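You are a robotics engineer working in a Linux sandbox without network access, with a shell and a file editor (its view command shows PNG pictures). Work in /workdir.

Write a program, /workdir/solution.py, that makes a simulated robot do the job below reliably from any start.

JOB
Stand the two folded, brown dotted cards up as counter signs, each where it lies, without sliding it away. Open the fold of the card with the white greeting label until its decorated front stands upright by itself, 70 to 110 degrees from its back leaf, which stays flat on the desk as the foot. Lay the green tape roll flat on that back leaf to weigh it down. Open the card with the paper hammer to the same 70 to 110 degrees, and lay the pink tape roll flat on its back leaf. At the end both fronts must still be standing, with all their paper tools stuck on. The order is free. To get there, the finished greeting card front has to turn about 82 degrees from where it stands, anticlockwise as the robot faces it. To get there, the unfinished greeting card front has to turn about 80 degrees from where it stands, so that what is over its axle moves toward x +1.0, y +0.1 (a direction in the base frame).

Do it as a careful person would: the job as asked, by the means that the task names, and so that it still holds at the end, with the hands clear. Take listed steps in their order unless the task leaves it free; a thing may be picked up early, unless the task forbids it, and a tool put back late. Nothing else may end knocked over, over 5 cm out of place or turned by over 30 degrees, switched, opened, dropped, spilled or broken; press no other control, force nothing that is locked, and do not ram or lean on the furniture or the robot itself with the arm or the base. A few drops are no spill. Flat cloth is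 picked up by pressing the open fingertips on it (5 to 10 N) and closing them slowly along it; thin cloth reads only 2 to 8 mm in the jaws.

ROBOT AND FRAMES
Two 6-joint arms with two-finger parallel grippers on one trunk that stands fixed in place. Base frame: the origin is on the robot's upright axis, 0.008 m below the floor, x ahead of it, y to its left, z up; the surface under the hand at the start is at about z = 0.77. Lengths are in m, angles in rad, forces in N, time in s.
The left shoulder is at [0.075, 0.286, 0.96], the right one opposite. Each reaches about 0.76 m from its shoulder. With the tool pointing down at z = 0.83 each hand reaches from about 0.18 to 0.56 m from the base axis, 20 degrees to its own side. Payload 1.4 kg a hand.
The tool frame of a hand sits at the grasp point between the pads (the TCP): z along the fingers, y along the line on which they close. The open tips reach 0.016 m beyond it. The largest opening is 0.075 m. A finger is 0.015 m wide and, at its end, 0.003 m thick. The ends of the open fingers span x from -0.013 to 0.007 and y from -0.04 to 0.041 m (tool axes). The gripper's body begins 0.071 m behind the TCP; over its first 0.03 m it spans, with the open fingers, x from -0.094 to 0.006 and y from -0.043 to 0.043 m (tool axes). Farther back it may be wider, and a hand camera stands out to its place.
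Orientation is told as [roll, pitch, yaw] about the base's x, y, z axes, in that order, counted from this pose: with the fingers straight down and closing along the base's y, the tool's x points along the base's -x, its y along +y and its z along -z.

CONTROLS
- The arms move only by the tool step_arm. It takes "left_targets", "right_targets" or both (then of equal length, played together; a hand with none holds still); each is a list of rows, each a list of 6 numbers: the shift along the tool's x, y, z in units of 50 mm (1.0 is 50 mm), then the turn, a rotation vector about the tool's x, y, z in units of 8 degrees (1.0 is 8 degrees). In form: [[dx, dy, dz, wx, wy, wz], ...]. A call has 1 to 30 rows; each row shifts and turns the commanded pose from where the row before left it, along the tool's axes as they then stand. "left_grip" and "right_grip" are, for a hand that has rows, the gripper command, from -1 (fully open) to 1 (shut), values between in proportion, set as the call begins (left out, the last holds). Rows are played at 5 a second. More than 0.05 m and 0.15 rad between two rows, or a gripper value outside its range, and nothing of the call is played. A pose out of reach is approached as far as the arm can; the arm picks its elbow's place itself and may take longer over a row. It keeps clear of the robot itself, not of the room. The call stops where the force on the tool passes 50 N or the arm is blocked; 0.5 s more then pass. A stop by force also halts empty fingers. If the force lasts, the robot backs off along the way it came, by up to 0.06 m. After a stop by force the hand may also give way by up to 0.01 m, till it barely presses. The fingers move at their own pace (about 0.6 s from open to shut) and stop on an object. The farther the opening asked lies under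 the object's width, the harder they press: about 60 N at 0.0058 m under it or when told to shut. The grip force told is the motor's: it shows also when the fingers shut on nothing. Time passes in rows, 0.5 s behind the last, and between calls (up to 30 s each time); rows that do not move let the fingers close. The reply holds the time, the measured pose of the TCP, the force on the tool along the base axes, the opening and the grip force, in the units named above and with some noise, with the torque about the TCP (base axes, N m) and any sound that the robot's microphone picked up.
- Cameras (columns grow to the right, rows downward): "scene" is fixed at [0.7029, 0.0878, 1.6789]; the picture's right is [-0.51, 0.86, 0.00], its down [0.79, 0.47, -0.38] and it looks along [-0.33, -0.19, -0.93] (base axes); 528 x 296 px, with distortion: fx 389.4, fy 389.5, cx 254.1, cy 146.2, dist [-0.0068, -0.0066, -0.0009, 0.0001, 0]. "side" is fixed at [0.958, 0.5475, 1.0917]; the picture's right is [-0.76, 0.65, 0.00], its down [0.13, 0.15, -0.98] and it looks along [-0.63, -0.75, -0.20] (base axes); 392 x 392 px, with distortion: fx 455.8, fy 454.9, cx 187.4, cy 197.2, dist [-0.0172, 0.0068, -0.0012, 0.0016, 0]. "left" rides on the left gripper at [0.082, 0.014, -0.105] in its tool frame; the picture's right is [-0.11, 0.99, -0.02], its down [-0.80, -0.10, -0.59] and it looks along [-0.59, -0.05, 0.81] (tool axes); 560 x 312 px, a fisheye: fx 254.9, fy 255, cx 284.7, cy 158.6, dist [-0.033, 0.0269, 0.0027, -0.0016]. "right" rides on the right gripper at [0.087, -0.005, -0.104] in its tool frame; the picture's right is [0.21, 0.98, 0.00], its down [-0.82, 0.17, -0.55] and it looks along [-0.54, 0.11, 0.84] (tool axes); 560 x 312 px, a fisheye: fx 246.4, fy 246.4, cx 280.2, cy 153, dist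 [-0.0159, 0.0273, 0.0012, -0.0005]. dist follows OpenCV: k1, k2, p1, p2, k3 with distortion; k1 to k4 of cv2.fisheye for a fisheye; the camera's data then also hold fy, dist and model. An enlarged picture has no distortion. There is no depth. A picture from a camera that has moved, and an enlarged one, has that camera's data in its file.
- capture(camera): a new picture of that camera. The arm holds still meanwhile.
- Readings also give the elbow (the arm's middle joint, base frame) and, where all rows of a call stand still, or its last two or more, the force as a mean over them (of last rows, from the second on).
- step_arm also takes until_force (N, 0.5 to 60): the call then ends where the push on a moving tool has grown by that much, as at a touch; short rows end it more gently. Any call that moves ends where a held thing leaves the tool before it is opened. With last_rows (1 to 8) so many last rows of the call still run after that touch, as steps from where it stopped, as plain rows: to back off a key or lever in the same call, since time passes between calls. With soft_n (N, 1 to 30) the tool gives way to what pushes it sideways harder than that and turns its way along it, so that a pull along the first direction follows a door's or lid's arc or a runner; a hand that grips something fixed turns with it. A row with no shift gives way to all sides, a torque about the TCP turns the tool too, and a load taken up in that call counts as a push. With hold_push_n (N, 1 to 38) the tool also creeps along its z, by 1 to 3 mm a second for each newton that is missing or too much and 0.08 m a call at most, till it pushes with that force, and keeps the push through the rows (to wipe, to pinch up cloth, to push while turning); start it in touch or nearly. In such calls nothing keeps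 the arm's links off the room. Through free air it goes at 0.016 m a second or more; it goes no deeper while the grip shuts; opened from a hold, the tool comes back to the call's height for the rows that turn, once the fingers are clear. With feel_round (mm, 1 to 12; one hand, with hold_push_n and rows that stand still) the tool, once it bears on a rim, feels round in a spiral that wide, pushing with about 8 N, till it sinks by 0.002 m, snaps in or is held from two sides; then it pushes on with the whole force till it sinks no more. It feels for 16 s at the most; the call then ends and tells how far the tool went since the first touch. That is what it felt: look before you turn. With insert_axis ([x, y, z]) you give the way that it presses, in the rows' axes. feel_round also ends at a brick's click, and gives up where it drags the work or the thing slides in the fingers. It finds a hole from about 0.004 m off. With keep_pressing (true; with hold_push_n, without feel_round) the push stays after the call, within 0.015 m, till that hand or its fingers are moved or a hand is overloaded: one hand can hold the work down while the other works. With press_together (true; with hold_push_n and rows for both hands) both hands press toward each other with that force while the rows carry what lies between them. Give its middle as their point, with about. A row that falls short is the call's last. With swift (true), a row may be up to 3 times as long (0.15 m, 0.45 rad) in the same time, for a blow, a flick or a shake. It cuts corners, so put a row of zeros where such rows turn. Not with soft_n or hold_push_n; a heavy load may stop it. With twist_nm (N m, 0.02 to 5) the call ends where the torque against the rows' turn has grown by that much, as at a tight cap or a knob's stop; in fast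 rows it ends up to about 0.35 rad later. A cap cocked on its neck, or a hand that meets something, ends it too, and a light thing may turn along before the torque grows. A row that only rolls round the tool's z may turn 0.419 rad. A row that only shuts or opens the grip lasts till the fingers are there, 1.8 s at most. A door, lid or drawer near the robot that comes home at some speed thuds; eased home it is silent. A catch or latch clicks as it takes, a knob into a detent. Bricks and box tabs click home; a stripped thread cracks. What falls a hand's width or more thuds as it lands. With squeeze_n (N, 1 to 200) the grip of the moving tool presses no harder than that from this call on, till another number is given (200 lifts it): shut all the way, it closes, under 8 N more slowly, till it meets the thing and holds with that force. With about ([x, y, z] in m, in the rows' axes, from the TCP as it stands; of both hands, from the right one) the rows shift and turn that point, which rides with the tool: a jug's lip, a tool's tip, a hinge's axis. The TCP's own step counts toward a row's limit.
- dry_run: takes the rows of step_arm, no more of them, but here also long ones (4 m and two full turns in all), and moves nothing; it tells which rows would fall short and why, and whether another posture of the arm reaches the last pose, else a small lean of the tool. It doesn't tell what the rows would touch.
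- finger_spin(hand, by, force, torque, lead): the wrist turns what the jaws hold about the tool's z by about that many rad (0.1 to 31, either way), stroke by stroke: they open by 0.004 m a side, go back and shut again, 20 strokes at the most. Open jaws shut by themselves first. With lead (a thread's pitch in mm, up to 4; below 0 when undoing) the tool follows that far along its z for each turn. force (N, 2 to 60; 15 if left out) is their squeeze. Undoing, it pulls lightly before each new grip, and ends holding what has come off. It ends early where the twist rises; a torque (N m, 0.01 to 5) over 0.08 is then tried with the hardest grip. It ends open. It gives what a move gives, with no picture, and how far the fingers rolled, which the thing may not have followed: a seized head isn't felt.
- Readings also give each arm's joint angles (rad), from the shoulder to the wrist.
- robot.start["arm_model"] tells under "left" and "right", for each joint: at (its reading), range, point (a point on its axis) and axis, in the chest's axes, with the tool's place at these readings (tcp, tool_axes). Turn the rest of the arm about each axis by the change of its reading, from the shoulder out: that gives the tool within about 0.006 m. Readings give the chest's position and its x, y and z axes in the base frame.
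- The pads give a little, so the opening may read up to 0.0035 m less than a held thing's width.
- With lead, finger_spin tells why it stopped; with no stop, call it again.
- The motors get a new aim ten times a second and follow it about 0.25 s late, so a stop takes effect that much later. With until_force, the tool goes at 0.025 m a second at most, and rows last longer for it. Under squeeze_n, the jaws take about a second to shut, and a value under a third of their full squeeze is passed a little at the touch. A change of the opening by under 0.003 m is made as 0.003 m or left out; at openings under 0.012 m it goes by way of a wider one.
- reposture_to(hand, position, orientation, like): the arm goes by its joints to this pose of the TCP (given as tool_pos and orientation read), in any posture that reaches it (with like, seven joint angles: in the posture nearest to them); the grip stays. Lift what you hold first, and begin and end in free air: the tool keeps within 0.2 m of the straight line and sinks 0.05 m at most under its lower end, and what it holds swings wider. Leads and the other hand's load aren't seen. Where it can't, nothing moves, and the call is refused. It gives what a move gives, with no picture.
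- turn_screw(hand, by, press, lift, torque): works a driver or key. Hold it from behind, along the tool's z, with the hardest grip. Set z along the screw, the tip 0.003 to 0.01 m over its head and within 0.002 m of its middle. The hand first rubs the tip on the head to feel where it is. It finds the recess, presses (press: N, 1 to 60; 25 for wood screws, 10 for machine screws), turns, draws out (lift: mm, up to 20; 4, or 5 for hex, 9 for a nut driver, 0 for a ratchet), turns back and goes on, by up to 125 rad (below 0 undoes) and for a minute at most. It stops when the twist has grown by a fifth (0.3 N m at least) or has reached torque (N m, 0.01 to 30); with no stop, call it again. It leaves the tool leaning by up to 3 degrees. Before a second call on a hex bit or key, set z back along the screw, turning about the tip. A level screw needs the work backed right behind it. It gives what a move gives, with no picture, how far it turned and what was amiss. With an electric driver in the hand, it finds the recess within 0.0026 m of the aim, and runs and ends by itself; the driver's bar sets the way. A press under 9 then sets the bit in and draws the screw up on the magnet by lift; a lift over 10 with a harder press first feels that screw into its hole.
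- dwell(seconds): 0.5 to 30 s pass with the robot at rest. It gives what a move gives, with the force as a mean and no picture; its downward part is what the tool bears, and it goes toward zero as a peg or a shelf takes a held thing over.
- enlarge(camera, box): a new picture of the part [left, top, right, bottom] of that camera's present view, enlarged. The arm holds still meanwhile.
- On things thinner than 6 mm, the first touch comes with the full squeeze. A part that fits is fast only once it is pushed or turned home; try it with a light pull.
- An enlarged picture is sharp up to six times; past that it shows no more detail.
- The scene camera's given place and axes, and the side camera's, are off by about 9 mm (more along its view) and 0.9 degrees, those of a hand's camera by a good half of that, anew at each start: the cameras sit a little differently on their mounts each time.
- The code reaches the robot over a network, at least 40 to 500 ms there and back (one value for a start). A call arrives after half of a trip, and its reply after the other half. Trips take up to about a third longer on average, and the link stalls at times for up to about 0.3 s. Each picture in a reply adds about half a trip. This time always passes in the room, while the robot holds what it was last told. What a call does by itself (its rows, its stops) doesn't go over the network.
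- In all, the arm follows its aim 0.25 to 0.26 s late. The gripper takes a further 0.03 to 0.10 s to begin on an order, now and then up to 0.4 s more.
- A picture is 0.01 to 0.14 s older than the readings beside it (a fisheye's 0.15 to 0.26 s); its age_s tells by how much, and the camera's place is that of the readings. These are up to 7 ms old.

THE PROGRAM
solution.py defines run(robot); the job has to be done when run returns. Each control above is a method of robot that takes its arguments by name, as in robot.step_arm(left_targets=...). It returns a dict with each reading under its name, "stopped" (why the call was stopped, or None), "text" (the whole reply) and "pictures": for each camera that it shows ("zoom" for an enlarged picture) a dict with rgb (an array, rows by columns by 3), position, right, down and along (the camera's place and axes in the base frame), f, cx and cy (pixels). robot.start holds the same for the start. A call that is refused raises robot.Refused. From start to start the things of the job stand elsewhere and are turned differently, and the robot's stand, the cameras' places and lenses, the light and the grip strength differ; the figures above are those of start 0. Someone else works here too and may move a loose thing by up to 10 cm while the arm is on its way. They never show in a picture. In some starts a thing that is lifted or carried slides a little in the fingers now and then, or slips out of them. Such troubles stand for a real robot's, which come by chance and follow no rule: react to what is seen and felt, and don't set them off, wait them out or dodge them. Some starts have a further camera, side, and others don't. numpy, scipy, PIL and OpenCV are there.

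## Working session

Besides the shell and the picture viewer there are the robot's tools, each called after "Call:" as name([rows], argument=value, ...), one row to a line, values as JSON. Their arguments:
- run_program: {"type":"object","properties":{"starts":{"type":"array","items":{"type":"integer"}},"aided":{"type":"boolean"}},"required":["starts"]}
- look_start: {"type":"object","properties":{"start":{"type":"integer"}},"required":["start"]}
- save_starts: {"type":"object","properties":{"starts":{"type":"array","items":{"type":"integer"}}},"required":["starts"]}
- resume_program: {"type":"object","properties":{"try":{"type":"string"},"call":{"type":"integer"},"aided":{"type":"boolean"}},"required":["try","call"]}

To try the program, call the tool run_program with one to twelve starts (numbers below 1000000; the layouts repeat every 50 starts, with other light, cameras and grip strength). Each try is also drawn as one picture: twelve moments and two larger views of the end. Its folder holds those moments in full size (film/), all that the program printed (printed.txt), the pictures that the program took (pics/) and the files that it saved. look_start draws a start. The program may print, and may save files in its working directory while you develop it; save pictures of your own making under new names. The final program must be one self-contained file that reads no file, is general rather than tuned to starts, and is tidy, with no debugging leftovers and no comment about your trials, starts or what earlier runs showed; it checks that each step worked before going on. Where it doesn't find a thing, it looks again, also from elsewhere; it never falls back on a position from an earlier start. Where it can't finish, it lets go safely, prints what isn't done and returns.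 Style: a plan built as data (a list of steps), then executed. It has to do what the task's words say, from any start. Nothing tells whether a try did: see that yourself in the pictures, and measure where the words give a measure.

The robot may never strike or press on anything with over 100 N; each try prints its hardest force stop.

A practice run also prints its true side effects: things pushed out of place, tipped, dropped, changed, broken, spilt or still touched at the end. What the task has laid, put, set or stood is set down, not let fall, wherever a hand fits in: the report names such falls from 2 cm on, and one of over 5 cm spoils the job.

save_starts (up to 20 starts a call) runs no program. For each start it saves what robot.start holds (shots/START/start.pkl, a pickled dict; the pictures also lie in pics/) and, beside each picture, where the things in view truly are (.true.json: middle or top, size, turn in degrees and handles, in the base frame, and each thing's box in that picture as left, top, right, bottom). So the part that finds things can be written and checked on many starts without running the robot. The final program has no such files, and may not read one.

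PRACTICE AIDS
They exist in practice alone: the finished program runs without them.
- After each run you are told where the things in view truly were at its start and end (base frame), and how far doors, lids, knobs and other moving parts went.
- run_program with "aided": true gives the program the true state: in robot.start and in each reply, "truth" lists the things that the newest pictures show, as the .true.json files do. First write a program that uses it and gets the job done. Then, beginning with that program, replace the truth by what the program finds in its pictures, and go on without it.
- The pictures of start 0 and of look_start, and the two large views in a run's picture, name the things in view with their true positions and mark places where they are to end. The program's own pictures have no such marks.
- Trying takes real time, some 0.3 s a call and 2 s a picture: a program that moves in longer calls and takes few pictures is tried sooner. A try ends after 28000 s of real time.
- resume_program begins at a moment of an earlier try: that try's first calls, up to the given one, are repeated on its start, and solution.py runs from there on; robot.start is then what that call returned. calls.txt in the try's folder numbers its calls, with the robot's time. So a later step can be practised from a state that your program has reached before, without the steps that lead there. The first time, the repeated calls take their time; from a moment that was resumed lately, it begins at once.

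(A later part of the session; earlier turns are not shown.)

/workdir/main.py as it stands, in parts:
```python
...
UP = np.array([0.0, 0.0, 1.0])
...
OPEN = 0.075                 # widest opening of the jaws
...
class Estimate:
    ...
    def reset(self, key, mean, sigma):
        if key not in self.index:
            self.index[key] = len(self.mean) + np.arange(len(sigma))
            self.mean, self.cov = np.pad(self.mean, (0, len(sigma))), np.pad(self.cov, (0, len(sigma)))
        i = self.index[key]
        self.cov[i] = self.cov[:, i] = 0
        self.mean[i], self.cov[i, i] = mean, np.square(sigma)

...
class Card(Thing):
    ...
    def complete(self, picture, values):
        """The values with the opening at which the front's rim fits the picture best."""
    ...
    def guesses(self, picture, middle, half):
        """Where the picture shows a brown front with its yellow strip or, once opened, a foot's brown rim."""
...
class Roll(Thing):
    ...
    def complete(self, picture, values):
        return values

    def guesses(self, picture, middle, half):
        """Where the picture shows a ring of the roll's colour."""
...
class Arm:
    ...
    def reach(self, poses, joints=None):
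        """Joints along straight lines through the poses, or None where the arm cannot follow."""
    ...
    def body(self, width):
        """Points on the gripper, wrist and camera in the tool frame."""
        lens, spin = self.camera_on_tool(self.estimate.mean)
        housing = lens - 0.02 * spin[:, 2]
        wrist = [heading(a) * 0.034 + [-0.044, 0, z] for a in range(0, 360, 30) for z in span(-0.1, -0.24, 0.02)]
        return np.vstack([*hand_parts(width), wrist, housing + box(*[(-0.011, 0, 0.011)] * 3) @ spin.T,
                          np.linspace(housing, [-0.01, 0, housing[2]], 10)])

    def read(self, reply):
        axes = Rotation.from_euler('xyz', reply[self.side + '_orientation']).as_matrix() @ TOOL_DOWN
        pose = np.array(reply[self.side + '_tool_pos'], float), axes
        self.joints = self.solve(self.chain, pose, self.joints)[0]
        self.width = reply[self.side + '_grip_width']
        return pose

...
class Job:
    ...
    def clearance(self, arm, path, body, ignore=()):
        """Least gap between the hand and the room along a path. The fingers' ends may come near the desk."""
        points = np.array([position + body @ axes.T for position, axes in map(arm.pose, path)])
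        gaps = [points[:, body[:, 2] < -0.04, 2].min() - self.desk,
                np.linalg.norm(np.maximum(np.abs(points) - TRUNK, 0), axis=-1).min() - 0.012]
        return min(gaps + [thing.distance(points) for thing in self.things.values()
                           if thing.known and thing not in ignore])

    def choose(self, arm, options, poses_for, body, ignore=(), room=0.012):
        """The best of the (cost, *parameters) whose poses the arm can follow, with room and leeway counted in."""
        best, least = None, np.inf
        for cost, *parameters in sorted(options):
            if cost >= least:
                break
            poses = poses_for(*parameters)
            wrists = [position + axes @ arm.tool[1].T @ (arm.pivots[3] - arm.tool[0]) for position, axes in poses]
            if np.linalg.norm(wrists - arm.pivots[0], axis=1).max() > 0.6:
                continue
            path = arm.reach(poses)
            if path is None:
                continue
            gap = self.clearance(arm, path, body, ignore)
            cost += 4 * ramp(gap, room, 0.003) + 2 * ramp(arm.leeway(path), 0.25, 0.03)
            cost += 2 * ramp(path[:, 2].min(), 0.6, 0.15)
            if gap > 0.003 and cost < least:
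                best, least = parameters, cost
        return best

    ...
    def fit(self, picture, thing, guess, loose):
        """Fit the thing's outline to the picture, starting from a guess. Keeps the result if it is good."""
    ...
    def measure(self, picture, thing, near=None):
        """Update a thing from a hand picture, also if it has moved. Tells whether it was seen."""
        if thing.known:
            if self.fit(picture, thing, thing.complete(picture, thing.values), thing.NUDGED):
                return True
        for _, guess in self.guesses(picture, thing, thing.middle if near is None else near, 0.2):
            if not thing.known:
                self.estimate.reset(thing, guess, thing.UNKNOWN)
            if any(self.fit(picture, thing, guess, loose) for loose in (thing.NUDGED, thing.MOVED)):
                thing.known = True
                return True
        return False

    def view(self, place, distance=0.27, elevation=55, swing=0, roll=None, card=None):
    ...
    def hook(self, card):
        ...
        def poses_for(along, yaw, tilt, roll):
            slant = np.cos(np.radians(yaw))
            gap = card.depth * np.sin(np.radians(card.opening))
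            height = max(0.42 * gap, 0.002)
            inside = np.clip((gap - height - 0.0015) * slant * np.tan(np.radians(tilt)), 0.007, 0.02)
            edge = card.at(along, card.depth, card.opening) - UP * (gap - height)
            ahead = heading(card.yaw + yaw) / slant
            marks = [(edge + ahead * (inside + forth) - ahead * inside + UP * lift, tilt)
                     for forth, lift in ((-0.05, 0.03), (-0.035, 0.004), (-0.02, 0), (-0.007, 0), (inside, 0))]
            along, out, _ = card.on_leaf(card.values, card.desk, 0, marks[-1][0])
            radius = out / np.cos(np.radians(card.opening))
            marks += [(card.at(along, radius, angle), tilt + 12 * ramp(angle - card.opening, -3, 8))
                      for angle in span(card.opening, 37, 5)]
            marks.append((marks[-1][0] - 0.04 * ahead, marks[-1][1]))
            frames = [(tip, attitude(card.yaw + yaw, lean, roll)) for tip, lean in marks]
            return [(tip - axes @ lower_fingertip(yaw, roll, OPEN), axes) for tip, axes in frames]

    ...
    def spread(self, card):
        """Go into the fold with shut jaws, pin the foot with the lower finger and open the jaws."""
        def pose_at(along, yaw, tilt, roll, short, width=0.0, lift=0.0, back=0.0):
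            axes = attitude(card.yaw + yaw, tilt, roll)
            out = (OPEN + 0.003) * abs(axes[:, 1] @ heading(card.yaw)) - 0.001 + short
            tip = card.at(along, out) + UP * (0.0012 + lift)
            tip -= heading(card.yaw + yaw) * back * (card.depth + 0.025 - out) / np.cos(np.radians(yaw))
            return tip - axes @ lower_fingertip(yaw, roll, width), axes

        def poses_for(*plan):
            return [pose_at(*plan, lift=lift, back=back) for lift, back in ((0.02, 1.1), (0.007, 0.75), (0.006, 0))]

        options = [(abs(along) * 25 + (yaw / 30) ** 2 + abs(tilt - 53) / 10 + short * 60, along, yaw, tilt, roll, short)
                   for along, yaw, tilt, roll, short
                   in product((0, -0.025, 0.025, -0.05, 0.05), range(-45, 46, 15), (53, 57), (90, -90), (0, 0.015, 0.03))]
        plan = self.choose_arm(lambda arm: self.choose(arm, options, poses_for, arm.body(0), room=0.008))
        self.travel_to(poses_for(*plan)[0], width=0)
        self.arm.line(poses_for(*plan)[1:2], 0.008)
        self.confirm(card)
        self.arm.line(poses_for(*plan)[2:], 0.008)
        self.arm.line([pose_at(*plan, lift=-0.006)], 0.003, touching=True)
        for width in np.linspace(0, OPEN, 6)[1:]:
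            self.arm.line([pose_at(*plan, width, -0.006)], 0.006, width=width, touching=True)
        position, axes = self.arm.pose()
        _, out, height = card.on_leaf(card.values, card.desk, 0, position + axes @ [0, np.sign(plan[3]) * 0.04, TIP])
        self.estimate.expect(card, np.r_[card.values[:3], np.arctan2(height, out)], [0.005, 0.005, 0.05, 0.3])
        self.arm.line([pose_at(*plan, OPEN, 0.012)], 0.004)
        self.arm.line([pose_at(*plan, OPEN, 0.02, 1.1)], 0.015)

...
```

```bash
cd /workdir; cat dev/dbg.py dev/rec.py dev/build.sh dev/ims.py; ls . dev runs
```

```text
# ---- development probes
import sys as _sys, time as _time
_LOG = open('dbg.txt', 'w')
np.set_printoptions(precision=1, suppress=True, linewidth=200)
def _p(*a): print(*a, file=_LOG, flush=True)
_S = {'truth': {}, 'n': 0, 'clock': 0}
_NAMES = {'label card': 'finished greeting card', 'hammer card': 'unfinished greeting card', 'green roll': 'green paper tape roll', 'pink roll': 'pink paper tape roll'}
_m0 = Job.measure
def _measure(self, picture, thing, near=None):
    _S['fits'] = []
    ok = _m0(self, picture, thing, near)
    name = [k for k, v in self.things.items() if v is thing][0]; v = thing.values
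    T = {t['name']: t for t in self.robot.log[-1][2].get('truth', [])}; s = ''
    if isinstance(thing, Card):
        s = 'xy %s yaw %.1f open %.1f size %s' % (v[:2] * 1000, thing.yaw, thing.opening, v[4:] * 1000); t = T.get(_NAMES[name] + ' front')
        if t: s += ' | true %s yaw %.1f open %s' % (np.array(t['pivot']) * 1000, bearing(np.cross(t['axis'], UP)), t['now'])
    else:
        s = str(v * 1000); t = T.get(_NAMES[name])
        if t: s += ' | true %s tilt %s' % (np.array(t['centre']) * 1000, t['tilt'])
    n = len(self.robot.log) - 1
    _p('  #%d see' % n, name, ok, _S['fits'], s, 'desk %.1f' % (self.desk * 1000))
    im = np.clip(picture.rgb[:, :, ::-1], 0, 255).astype(np.uint8).copy()
    px = picture.project(thing.points(v, self.desk, thing.outline(v, self.desk, picture.pose[0])[0][0]))
    for a in px[picture.shows(px)]: cv2.circle(im, tuple(int(k) for k in a.round()), 1, (0, 255, 0) if ok else (255, 0, 255), -1)
    _S.setdefault('ims', {})[n] = cv2.imencode('.jpg', im)[1]
    return ok
Job.measure = _measure
_f0 = Job.fit
def _fit(self, *a):
    got = {}
    def prof(frame, event, arg):
        if event == 'return' and frame.f_code is _f0.__code__: got.update(frame.f_locals)
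    def tr(frame, event, arg):
        if frame.f_code is _f0.__code__:
            frame.f_trace_lines = False
            return lambda f, e, a: prof(f, e, a)
    _sys.settrace(tr)
    try: ok = _f0(self, *a)
    finally: _sys.settrace(None)
    _S.setdefault('fits', []).append('%.2f/%d/%.0f' % (got['matched'], got['shown'].sum(), got['surprise']) if 'matched' in got else 'x%d' % got['shown'].sum())
    return ok
Job.fit = _fit
def _wrap(name):
    f = getattr(Job, name)
    def g(self, *a, **k):
        _p('#%d' % (len(self.robot.log) - 1), name, 'cpu %.0f' % _time.process_time()); return f(self, *a, **k)
    setattr(Job, name, g)
for _n in ('hook', 'spread', 'weigh', 'pick', 'set_down', 'bring_closer', 'back_off', 'calibrate', 'park'): _wrap(_n)
_c0 = Job.choose
def _choose(self, arm, options, poses_for, body, ignore=(), room=0.012):
    r = _c0(self, arm, options, poses_for, body, ignore, room); who = _sys._getframe(1).f_code.co_qualname
    if 'view' not in who:
        s = ''
        if r is not None:
            path = arm.reach(poses_for(*r)); s = 'gap %.1f leeway %.2f elbow %.2f' % (1000 * self.clearance(arm, path, body, ignore), arm.leeway(path), path[:, 2].min())
        _p('  choose', who.split('.')[1], arm.side, r and [round(float(x), 3) for x in r], s)
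    return r
Job.choose = _choose
_l0 = Arm.line
def _line(self, poses, pace, **k):
    try: _l0(self, poses, pace, **k)
    finally:
        p, R = self.pose(); r = self.robot.log[-1][2]
        low = min((p + R @ [x, y * (self.width / 2 + .003), TIP])[2] for x in (-.006, .006) for y in (-1, 1)) - self.estimate['desk'][0]
        T = {t['name']: t for t in r.get('truth', [])}
        s = ' '.join('%s %s/%s' % (np.array(T[n + ' front']['pivot'][:2]) * 1000, T[n + ' front']['now'], T.get(n, {}).get('tilt')) for n in list(_NAMES.values())[:2] if n + ' front' in T and np.linalg.norm(T[n + ' front']['centre'] - p) < .13)
        _p('    #%d line err' % (len(self.robot.log) - 1), (p - poses[-1][0]) * 1000, 'tip h %.1f w %.1f' % (low * 1000, self.width * 1000), 'Fz', r.get(self.side + '_force', [0] * 3)[2], s)
Arm.line = _line
_t0 = Arm.fit_fingertips
def _tips(self, picture):
    a = self.estimate[self.keys[0]][:3] * 1000; _t0(self, picture)
    _p('  tips', self.calibrated, a, '->', self.estimate[self.keys[0]][:3] * 1000, 'off', np.degrees(self.estimate[self.keys[1]][:6]))
Arm.fit_fingertips = _tips
_e0 = Mishap.__init__
Mishap.__init__ = lambda s, *a: (_p('!!', *a), _e0(s, *a))[1]
_r0 = run
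def run(robot):
    try: _r0(robot)
    finally:
        import pickle
        with open('ims.pkl', 'wb') as f: pickle.dump(_S.get('ims', {}), f)


# ---- development recorder
import pickle as _pk
_inner = run
class _Rec:
    def __init__(s, robot):
        s._r = robot; s.start = robot.start; s.Refused = robot.Refused; s.log = [('start', {}, robot.start)]
    def __getattr__(s, name):
        f = getattr(s._r, name)
        def g(**kw):
            r = f(**kw); s.log.append((name, kw, r)); return r
        return g
def run(robot):
    rec = _Rec(robot)
    try:
        _inner(rec)
    finally:
        with open('log.pkl', 'wb') as f: _pk.dump(rec.log, f)
cd /workdir; cat main.py dev/dbg.py dev/rec.py > solution.py; python3 -c "import ast;ast.parse(open('solution.py').read())"
import sys,pickle,cv2,numpy as np
d=pickle.load(open(sys.argv[1]+'/ims.pkl','rb')); im=[cv2.imdecode(d[int(k)],1) for k in sys.argv[2:]]
if len(im)>1 and len(im)%2: im.append(im[0]*0)
cv2.imwrite('/workdir/m.png',np.vstack([np.hstack(im[i:i+2]) for i in range(0,len(im),2)]) if len(im)>1 else cv2.resize(im[0],None,fx=2,fy=2))
.:
dev
dump.py
m.png
m2.png
main.py
pics
runs
shots
solution.py
start0

dev:
a1.py
base.py
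build.sh
dbg.py
e1.py
e2.py
e3.py
e4.py
ims.py
k1.py
mont.py
pnp0.pkl
pnp1.pkl
pnp3.pkl
pnp7.pkl
rec.py
t1.py
t2.py
t3.py
t4.py
t5.py
vis.py

runs:
002_start0
003_start0
004_start0
004_start3
004_start7
005_start0
005_start1
005_start3
005_start7
006_start3
```

```bash
cd /workdir; sed -n '1001,$p' main.py; wc main.py; python3 dev/ims.py runs/006_start3 108 110 112 123 135 139
```

```text
        arm.load = self.loaded_body(arm, roll, tilt)

    def set_down(self):
        """Lower the held roll where it is, let go and lift the hand clear."""
        arm = self.arm
        position, axes = arm.pose(arm.aim)
        resting = position - UP * (self.lowest(arm.aim, arm.load) - self.desk)
        arm.line([(resting - 0.003 * UP, axes)], 0.004, touching=True)
        arm.load = None
        arm.play([arm.aim], width=0.062, touching=True)
        arm.line([(resting + CARRY * UP, axes)], 0.006)

    def transfer(self, roll, azimuth, plan, poses_for, card=None):
        arm, tilt = self.arm, plan[0]
        self.pick(roll, azimuth, tilt)
        try:
            lifted = grasp_pose(roll.middle, azimuth, tilt, CARRY)
            route = self.carry_route(arm, roll, tilt, lifted, poses_for(*plan)[0])
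            if route is None:
                raise Mishap('no free way for the roll')
            arm.line(route[:1], 0.008)
            arm.line(route[1:], 0.02)
            if card:
                self.confirm(card)
            arm.line(poses_for(*plan)[1:], 0.01)
            self.set_down()
        finally:
            self.estimate.expect(roll, (arm.pose()[0] + 0.008 * arm.pose()[1][:, 2])[:2], [0.01, 0.01])
        arm.line(poses_for(*plan)[:1], 0.015)

    def bring_closer(self, roll, card):
        """Move a roll from where it cannot be taken to the card to a free spot before the robot."""
        for arm in self.arms:
            def poses_for(tilt, x, y):
                place = np.array([x, y, self.desk])
                return [grasp_pose(place, bearing(place - arm.pivots[0]), tilt, lift) for lift in (CARRY, 0.01)]

            spots = [np.array([x, y, self.desk]) for x, y in product((0.33, 0.37, 0.41), span(-0.16, 0.12, 0.04))]
            spots = [spot for spot in spots if all(np.linalg.norm(spot - thing.middle) > (0.16 if thing in self.cards else 0.08)
                                                   for thing in self.things.values())]
            options = [(10 * np.linalg.norm(spot - roll.middle) + abs(tilt - 20) / 30, tilt, *spot[:2])
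                       for spot in spots for tilt in (0, 10, 20, 35, 45)]
            found = self.plan_transfer(arm, roll, options, poses_for)
            if found:
                self.use(arm)
                return self.transfer(roll, *found, poses_for)
        raise Mishap('neither hand can take the roll')

    def weigh(self, card, roll):
        def poses_for(tilt, along, out, yaw):
            place = card.at(along, out)
            return [grasp_pose(place - heading(card.yaw + yaw) * back, card.yaw + yaw, tilt, lift)
                    for back, lift in ((0.05, CARRY), (0, 0.01))]

        options = [(abs(tilt - 40) / 10 + (yaw / 40) ** 2 + np.hypot(along, more) * 70, tilt, along, card.depth / 2 + 0.004 + more, yaw)
                   for tilt, along, more, yaw
                   in product((40, 45, 49, 32), (0, -0.02, 0.02, -0.04, 0.04), (0, 0.01, 0.02), range(-60, 61, 15))]
        for arm in self.arms:
            found = self.plan_transfer(arm, roll, options, poses_for)
            if found:
                self.use(arm)
                return self.transfer(roll, *found, poses_for, card)
        self.bring_closer(roll, card)

    # ---- running the plan

    def back_off(self):
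        """Put down what is held, and draw the hand back and up."""
        arm = self.arm
        if arm.load is not None and arm.width > 0.02:
            self.set_down()
        arm.load = None
        position, axes = arm.pose(arm.aim)
        if position[2] < self.desk + 0.1:
            if abs(axes[2, 1]) < 0.5:
                arm.play([arm.aim], width=OPEN)
                arm.line([(position + 0.03 * UP, axes)], 0.008)
            else:
                arm.line([(position + 0.01 * UP, axes), (position + 0.01 * UP - 0.08 * axes[:, 2], axes)], 0.008)

    def carry_out(self, action, *names):
        """Do a step until its check holds. Tells whether it does."""
        things = [self.things[name] for name in names]
        for remaining in range(ATTEMPTS[action], -1, -1):
            try:
                if getattr(self, action + '_done')(*things):
                    return True
                if remaining:
                    getattr(self, action)(*things)
            except Mishap as mishap:
                print(action, *names, '-', mishap)
                try:
                    self.back_off()
                except Mishap as second:
                    print('backing off -', second)
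        return False


def run(robot):
    job = Job(robot)
    undone = PLAN[1:]
    if job.carry_out(*PLAN[0]):
        for _ in ('work', 'review'):
            undone = [step for step in PLAN[1:] if not job.carry_out(*step)]
    try:
        job.park()
    except Mishap as mishap:
        print('parking -', mishap)
    for step in undone:
        print('not done:', *step)
 1110  6347 54989 main.py
```

View /workdir/m.png

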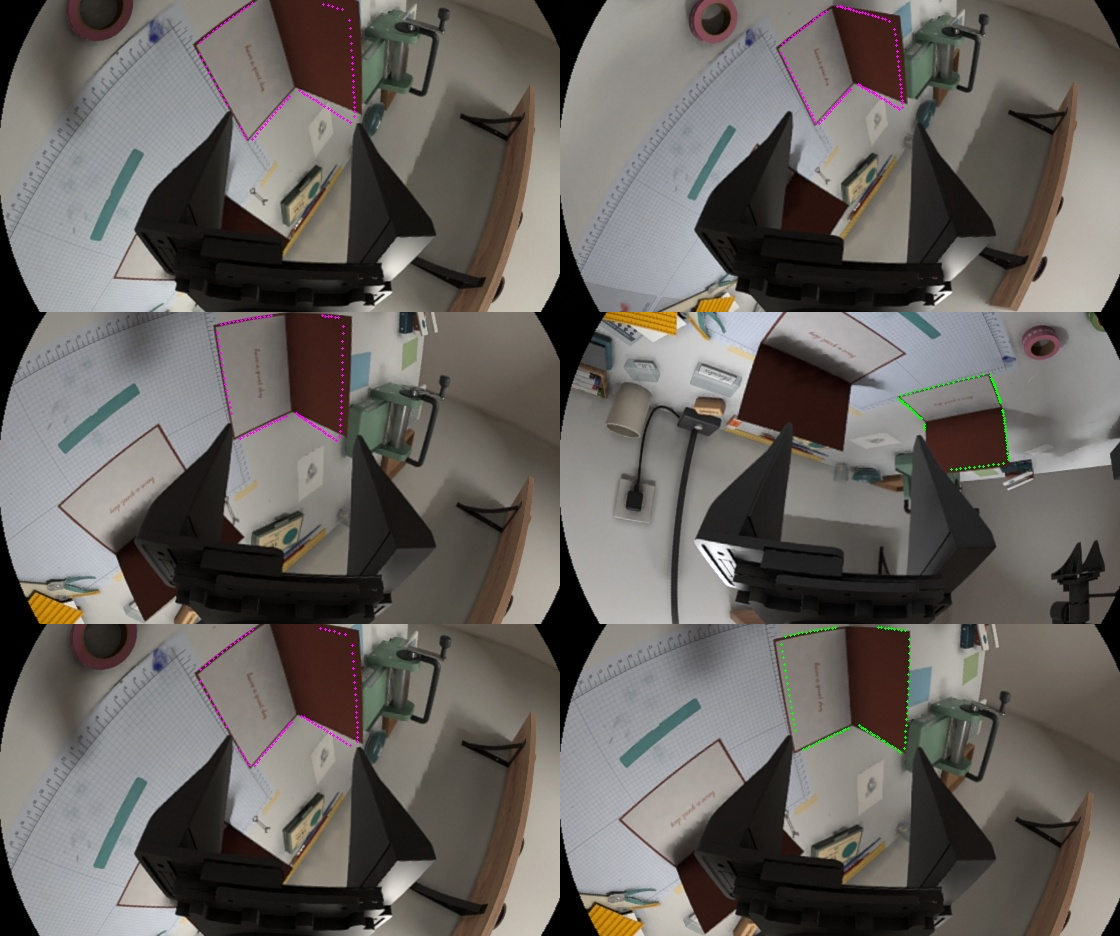

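```bash
cd /workdir; cp main.py dev/main_v1.py; python3 - <<'E'
s=open('main.py').read()
def rep(a,b):
    global s
    assert s.count(a)==1,(s.count(a),a)
    s=s.replace(a,b)
rep("""        if thing.known:
            if self.fit(picture, thing, thing.complete(picture, thing.values), thing.NUDGED):
                return True
        for _, guess in self.guesses(picture, thing, thing.middle if near is None else near, 0.2):
            if not thing.known:
                self.estimate.reset(thing, guess, thing.UNKNOWN)
            if any(self.fit(picture, thing, guess, loose) for loose in (thing.NUDGED, thing.MOVED)):
                thing.known = True
                return True
        return False
""","""        def fits(guess):
            return any(self.fit(picture, thing, guess, loose) for loose in (thing.NUDGED, thing.MOVED))

        if thing.known and fits(thing.complete(picture, thing.values)):
            return True
        for _, guess in self.guesses(picture, thing, thing.middle if near is None else near, 0.2):
            if not thing.known:
                self.estimate.reset(thing, guess, thing.UNKNOWN)
            if fits(guess):
                thing.known = True
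                return True
        return False
""")
rep("edge + ahead * (inside + forth) - ahead * inside + UP * lift","edge + ahead * forth + UP * lift")
rep("""    def choose(self, arm, options, poses_for, body, ignore=(), room=0.012):
        \"\"\"The best of the (cost, *parameters) whose poses the arm can follow, with room and leeway counted in.\"\"\"
""","""    def choose(self, arm, options, poses_for, body, ignore=(), room=0.012, touches_for=None):
        \"\"\"The best of the (cost, *parameters) whose poses the arm can follow, with room and leeway counted in.

        touches_for gives further poses, which have to be within reach but need no room.
        \"\"\"
""")
rep("""            gap = self.clearance(arm, path, body, ignore)
            cost += 4""","""            gap = self.clearance(arm, path, body, ignore)
            path = arm.reach(poses + touches_for(*parameters)) if touches_for else path
            if path is None:
                continue
            cost += 4""")
rep("""        options = [(abs(along) * 25 + (yaw / 30) ** 2""","""        def touches_for(*plan):
            return [pose_at(*plan, OPEN, -0.006, -0.08)]

        options = [(abs(along) * 25 + (yaw / 30) ** 2""")
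rep("self.choose(arm, options, poses_for, arm.body(0), room=0.008))","self.choose(arm, options, poses_for, arm.body(0), (), 0.008, touches_for))")
open('main.py','w').write(s)
s=open('dev/dbg.py').read()
rep("ignore=(), room=0.012):","ignore=(), room=0.012, touches_for=None):")
rep("body, ignore, room); who","body, ignore, room, touches_for); who")
open('dev/dbg.py','w').write(s)
E
sh dev/build.sh
```

```text
(no output)
```

Call:
run_program(starts=[1,4,10,16], aided=true)

```text
start 1: the program ran to its end; ended at 325 s after 163 calls; force stops 0; side effects: none; picture: runs/007_start1/film.png
truly, at the start (base frame, m): finished greeting card front middle [0.682, -0.009, 0.763], turned to 7.8 degrees (shut 0.0, open 120.0); green paper tape roll middle [0.475, 0.205, 0.763], turned -129.0 degrees; finished greeting card middle [0.681, -0.009, 0.756], turned -43.0 degrees; unfinished greeting card front middle [0.603, -0.201, 0.765], turned to 10.0 degrees (shut 0.0, open 120.0); pink paper tape roll middle [0.314, 0.066, 0.763], turned -128.0 degrees; unfinished greeting card middle [0.603, -0.2, 0.756], turned -120.0 degrees; paper spirit level middle [0.534, -0.133, 0.756], turned -119.0 degrees; happy birthday stamp block middle [0.304, -0.393, 0.769], turned -141.0 degrees; happy birthday cling stamp middle [0.304, -0.393, 0.758], turned -141.0 degrees; blue paper pliers middle [0.566, -0.234, 0.769], turned -120.0 degrees; red paper screwdriver middle [0.595, -0.194, 0.768], turned -120.0 degrees; bone folder middle [0.505, -0.369, 0.758], turned -176.0 degrees; small dotted offcut middle [0.422, -0.414, 0.755], turned -96.0 degrees; narrow white card scrap middle [0.225, -0.393, 0.755], turned -126.0 degrees; grey paper spanner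 middle [0.608, -0.151, 0.77], turned -120.0 degrees; teal paper pliers middle [0.568, -0.352, 0.759], turned -129.0 degrees
truly, at the end (base frame, m): finished greeting card front middle [0.725, 0.036, 0.808], turned to 92.6 degrees (shut 0.0, open 120.0); green paper tape roll middle [0.681, -0.012, 0.763], turned -153.0 degrees; finished greeting card middle [0.687, -0.005, 0.756], turned -42.0 degrees; unfinished greeting card front middle [0.651, -0.226, 0.808], turned to 93.1 degrees (shut 0.0, open 120.0); pink paper tape roll middle [0.6, -0.197, 0.763], turned 132.0 degrees; unfinished greeting card middle [0.603, -0.197, 0.756], turned -121.0 degrees; copper ink pad lid middle [0.208, -0.533, 0.77], turned to -0.0 degrees (shut 0.0, open 178.0); glue stick cap middle [0.157, -0.646, 0.83], turned -129.0 degrees; copper ink pad middle [0.208, -0.534, 0.762], turned -129.0 degrees; happy birthday stamp block middle [0.304, -0.393, 0.769], turned -141.0 degrees; narrow white card scrap middle [0.225, -0.393, 0.755], turned -126.0 degrees; happy birthday cling stamp middle [0.304, -0.393, 0.758], turned -141.0 degrees; glue stick middle [0.157, -0.646, 0.795], turned -129.0 degrees; double-sided tape roll middle [0.399, -0.49, 0.761], turned -154.0 degrees; upper brown offcut middle [0.419, -0.466, 0.768], turned -89.0 degrees; lower brown offcut middle [0.427, -0.492, 0.767], turned -75.0 degrees
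truly, parts that move: finished greeting card front turns from 0 (shut) to 120 (open) degrees: 7.8 at the start, 7.3 to 93.3 on the way, 92.6 at the end; unfinished greeting card front turns from 0 (shut) to 120 (open) degrees: 10 at the start, 10 to 93.2 on the way, 93.1 at the end; circle punch lever turns from 0 (shut) to 18 (open) degrees: -0 at the start, -0 to -0 on the way, -0 at the end; copper ink pad lid turns from 0 (shut) to 178 (open) degrees: -0 at the start, -0 to -0 on the way, -0 at the end

start 4: the program ran to its end; ended at 303 s after 164 calls; force stops 0; side effects: none; picture: runs/007_start4/film.png
truly, at the start (base frame, m): finished greeting card front middle [0.659, -0.075, 0.768], turned to 7.8 degrees (shut 0.0, open 120.0); green paper tape roll middle [0.443, 0.159, 0.768], turned 13.0 degrees; finished greeting card middle [0.659, -0.075, 0.76], turned -45.0 degrees; unfinished greeting card front middle [0.573, -0.264, 0.77], turned to 10.0 degrees (shut 0.0, open 120.0); pink paper tape roll middle [0.364, -0.089, 0.768], turned 50.0 degrees; unfinished greeting card middle [0.573, -0.263, 0.76], turned -123.0 degrees; paper spirit level middle [0.507, -0.193, 0.76], turned -121.0 degrees; blue paper pliers middle [0.535, -0.296, 0.774], turned -123.0 degrees; happy birthday stamp block middle [0.243, -0.476, 0.774], turned -137.0 degrees; red paper screwdriver middle [0.565, -0.257, 0.773], turned -123.0 degrees; narrow white card scrap middle [0.187, -0.44, 0.76], turned -128.0 degrees; small dotted offcut middle [0.383, -0.469, 0.76], turned -98.0 degrees; bone folder middle [0.468, -0.427, 0.763], turned -178.0 degrees; happy birthday cling stamp middle [0.243, -0.476, 0.763], turned -137.0 degrees; grey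 paper spanner middle [0.58, -0.214, 0.775], turned -123.0 degrees; teal paper pliers middle [0.532, -0.414, 0.764], turned -131.0 degrees
truly, at the end (base frame, m): finished greeting card front middle [0.71, -0.027, 0.813], turned to 83.9 degrees (shut 0.0, open 120.0); green paper tape roll middle [0.677, -0.066, 0.768], turned -7.0 degrees; finished greeting card middle [0.677, -0.06, 0.76], turned -45.0 degrees; unfinished greeting card front middle [0.625, -0.295, 0.813], turned to 93.1 degrees (shut 0.0, open 120.0); pink paper tape roll middle [0.579, -0.266, 0.768], turned -12.0 degrees; unfinished greeting card middle [0.578, -0.265, 0.76], turned -123.0 degrees; happy birthday stamp block middle [0.243, -0.476, 0.774], turned -137.0 degrees; happy birthday cling stamp middle [0.243, -0.476, 0.763], turned -137.0 degrees; copper ink pad lid middle [0.164, -0.58, 0.775], turned to -0.0 degrees (shut 0.0, open 178.0); narrow white card scrap middle [0.187, -0.44, 0.76], turned -128.0 degrees; copper ink pad middle [0.165, -0.58, 0.767], turned -131.0 degrees; glue stick cap middle [0.109, -0.69, 0.835], turned -131.0 degrees; lower brown offcut middle [0.363, -0.522, 0.772], turned -86.0 degrees; double-sided tape roll middle [0.352, -0.548, 0.766], turned -156.0 degrees; upper brown offcut middle [0.379, -0.552, 0.773], turned -59.0 degrees; small dotted offcut middle [0.383, -0.469, 0.76], turned -98.0 degrees
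truly, parts that move: finished greeting card front turns from 0 (shut) to 120 (open) degrees: 7.8 at the start, 7.8 to 89.1 on the way, 83.9 at the end; unfinished greeting card front turns from 0 (shut) to 120 (open) degrees: 10 at the start, 10 to 93.6 on the way, 93.1 at the end; copper ink pad lid turns from 0 (shut) to 178 (open) degrees: -0 at the start, -0 to -0 on the way, -0 at the end

start 10: the program ran to its end; ended at 317 s after 162 calls; force stops 0; side effects: none; picture: runs/007_start10/film.png
truly, at the start (base frame, m): finished greeting card front middle [0.57, 0.091, 0.777], turned to 7.8 degrees (shut 0.0, open 120.0); green paper tape roll middle [0.284, 0.144, 0.776], turned -6.0 degrees; finished greeting card middle [0.57, 0.091, 0.769], turned -8.0 degrees; unfinished greeting card front middle [0.615, -0.111, 0.779], turned to 10.0 degrees (shut 0.0, open 120.0); pink paper tape roll middle [0.225, -0.054, 0.776], turned 90.0 degrees; unfinished greeting card middle [0.614, -0.111, 0.769], turned -85.0 degrees; long-nosed paper pliers middle [0.517, 0.097, 0.778], turned -8.0 degrees; paper spirit level middle [0.519, -0.095, 0.769], turned -84.0 degrees; paper clamp middle [0.56, 0.078, 0.78], turned -8.0 degrees; glued greeting label middle [0.566, 0.107, 0.775], turned 10.0 degrees; red paper screwdriver middle [0.605, -0.111, 0.782], turned -85.0 degrees; grey paper spanner middle [0.591, -0.067, 0.784], turned -85.0 degrees; glued yellow paper screwdriver middle [0.606, 0.099, 0.776], turned -8.0 degrees; blue paper pliers middle [0.604, -0.16, 0.783], turned -85.0 degrees; red paper pliers middle [0.619, 0.071, 0.78], turned -8.0 degrees; paper hammer middle [0.611, -0.066, 0.779], turned -85.0 degrees
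truly, at the end (base frame, m): 
truly, parts that move: finished greeting card front turns from 0 (shut) to 120 (open) degrees: 7.8 at the start, 7.8 to 80.6 on the way, 80.5 at the end; unfinished greeting card front turns from 0 (shut) to 120 (open) degrees: 10 at the start, 10 to 82.8 on the way, 81.6 at the end; tag hole punch lever turns from 0 (shut) to 18 (open) degrees: -0 at the start, -0 to -0 on the way, -0 at the end; circle punch lever turns from 0 (shut) to 18 (open) degrees: -0 at the start, -0 to -0 on the way, -0 at the end; press crank turns from 0 (shut) to 360 (open) degrees: 0 at the start, 0 to 0 on the way, 0 at the end
weigh label card green roll - a thing is not where it was

start 16: the program ran to its end; ended at 320 s after 172 calls; force stops 0; side effects: none; picture: runs/007_start16/film.png
truly, at the start (base frame, m): finished greeting card front middle [0.594, 0.089, 0.763], turned to 7.8 degrees (shut 0.0, open 120.0); green paper tape roll middle [0.437, -0.019, 0.762], turned 23.0 degrees; finished greeting card middle [0.594, 0.089, 0.755], turned -8.0 degrees; unfinished greeting card front middle [0.638, -0.113, 0.765], turned to 10.0 degrees (shut 0.0, open 120.0); pink paper tape roll middle [0.282, -0.093, 0.762], turned 147.0 degrees; unfinished greeting card middle [0.637, -0.113, 0.755], turned -86.0 degrees; long-nosed paper pliers middle [0.541, 0.095, 0.764], turned -8.0 degrees; paper spirit level middle [0.542, -0.097, 0.755], turned -84.0 degrees; paper clamp middle [0.584, 0.076, 0.766], turned -8.0 degrees; glued greeting label middle [0.59, 0.105, 0.761], turned 9.0 degrees; grey paper spanner middle [0.614, -0.07, 0.77], turned -86.0 degrees; red paper screwdriver middle [0.627, -0.113, 0.768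], turned -86.0 degrees; blue paper pliers middle [0.626, -0.162, 0.769], turned -86.0 degrees; glued yellow paper screwdriver middle [0.631, 0.096, 0.762], turned -8.0 degrees; paper hammer middle [0.634, -0.068, 0.765], turned -86.0 degrees; white tag scrap middle [0.502, 0.417, 0.755], turned -78.0 degrees
truly, at the end (base frame, m): 
truly, parts that move: finished greeting card front turns from 0 (shut) to 120 (open) degrees: 7.8 at the start, 7.8 to 92.7 on the way, 91.9 at the end; unfinished greeting card front turns from 0 (shut) to 120 (open) degrees: 10 at the start, 10 to 94.6 on the way, 94.3 at the end; circle punch lever turns from 0 (shut) to 18 (open) degrees: -0 at the start, -0 to -0 on the way, -0 at the end; tag hole punch lever turns from 0 (shut) to 18 (open) degrees: -0 at the start, -0 to -0 on the way, -0 at the end
weigh label card green roll - a thing is not where it was
```

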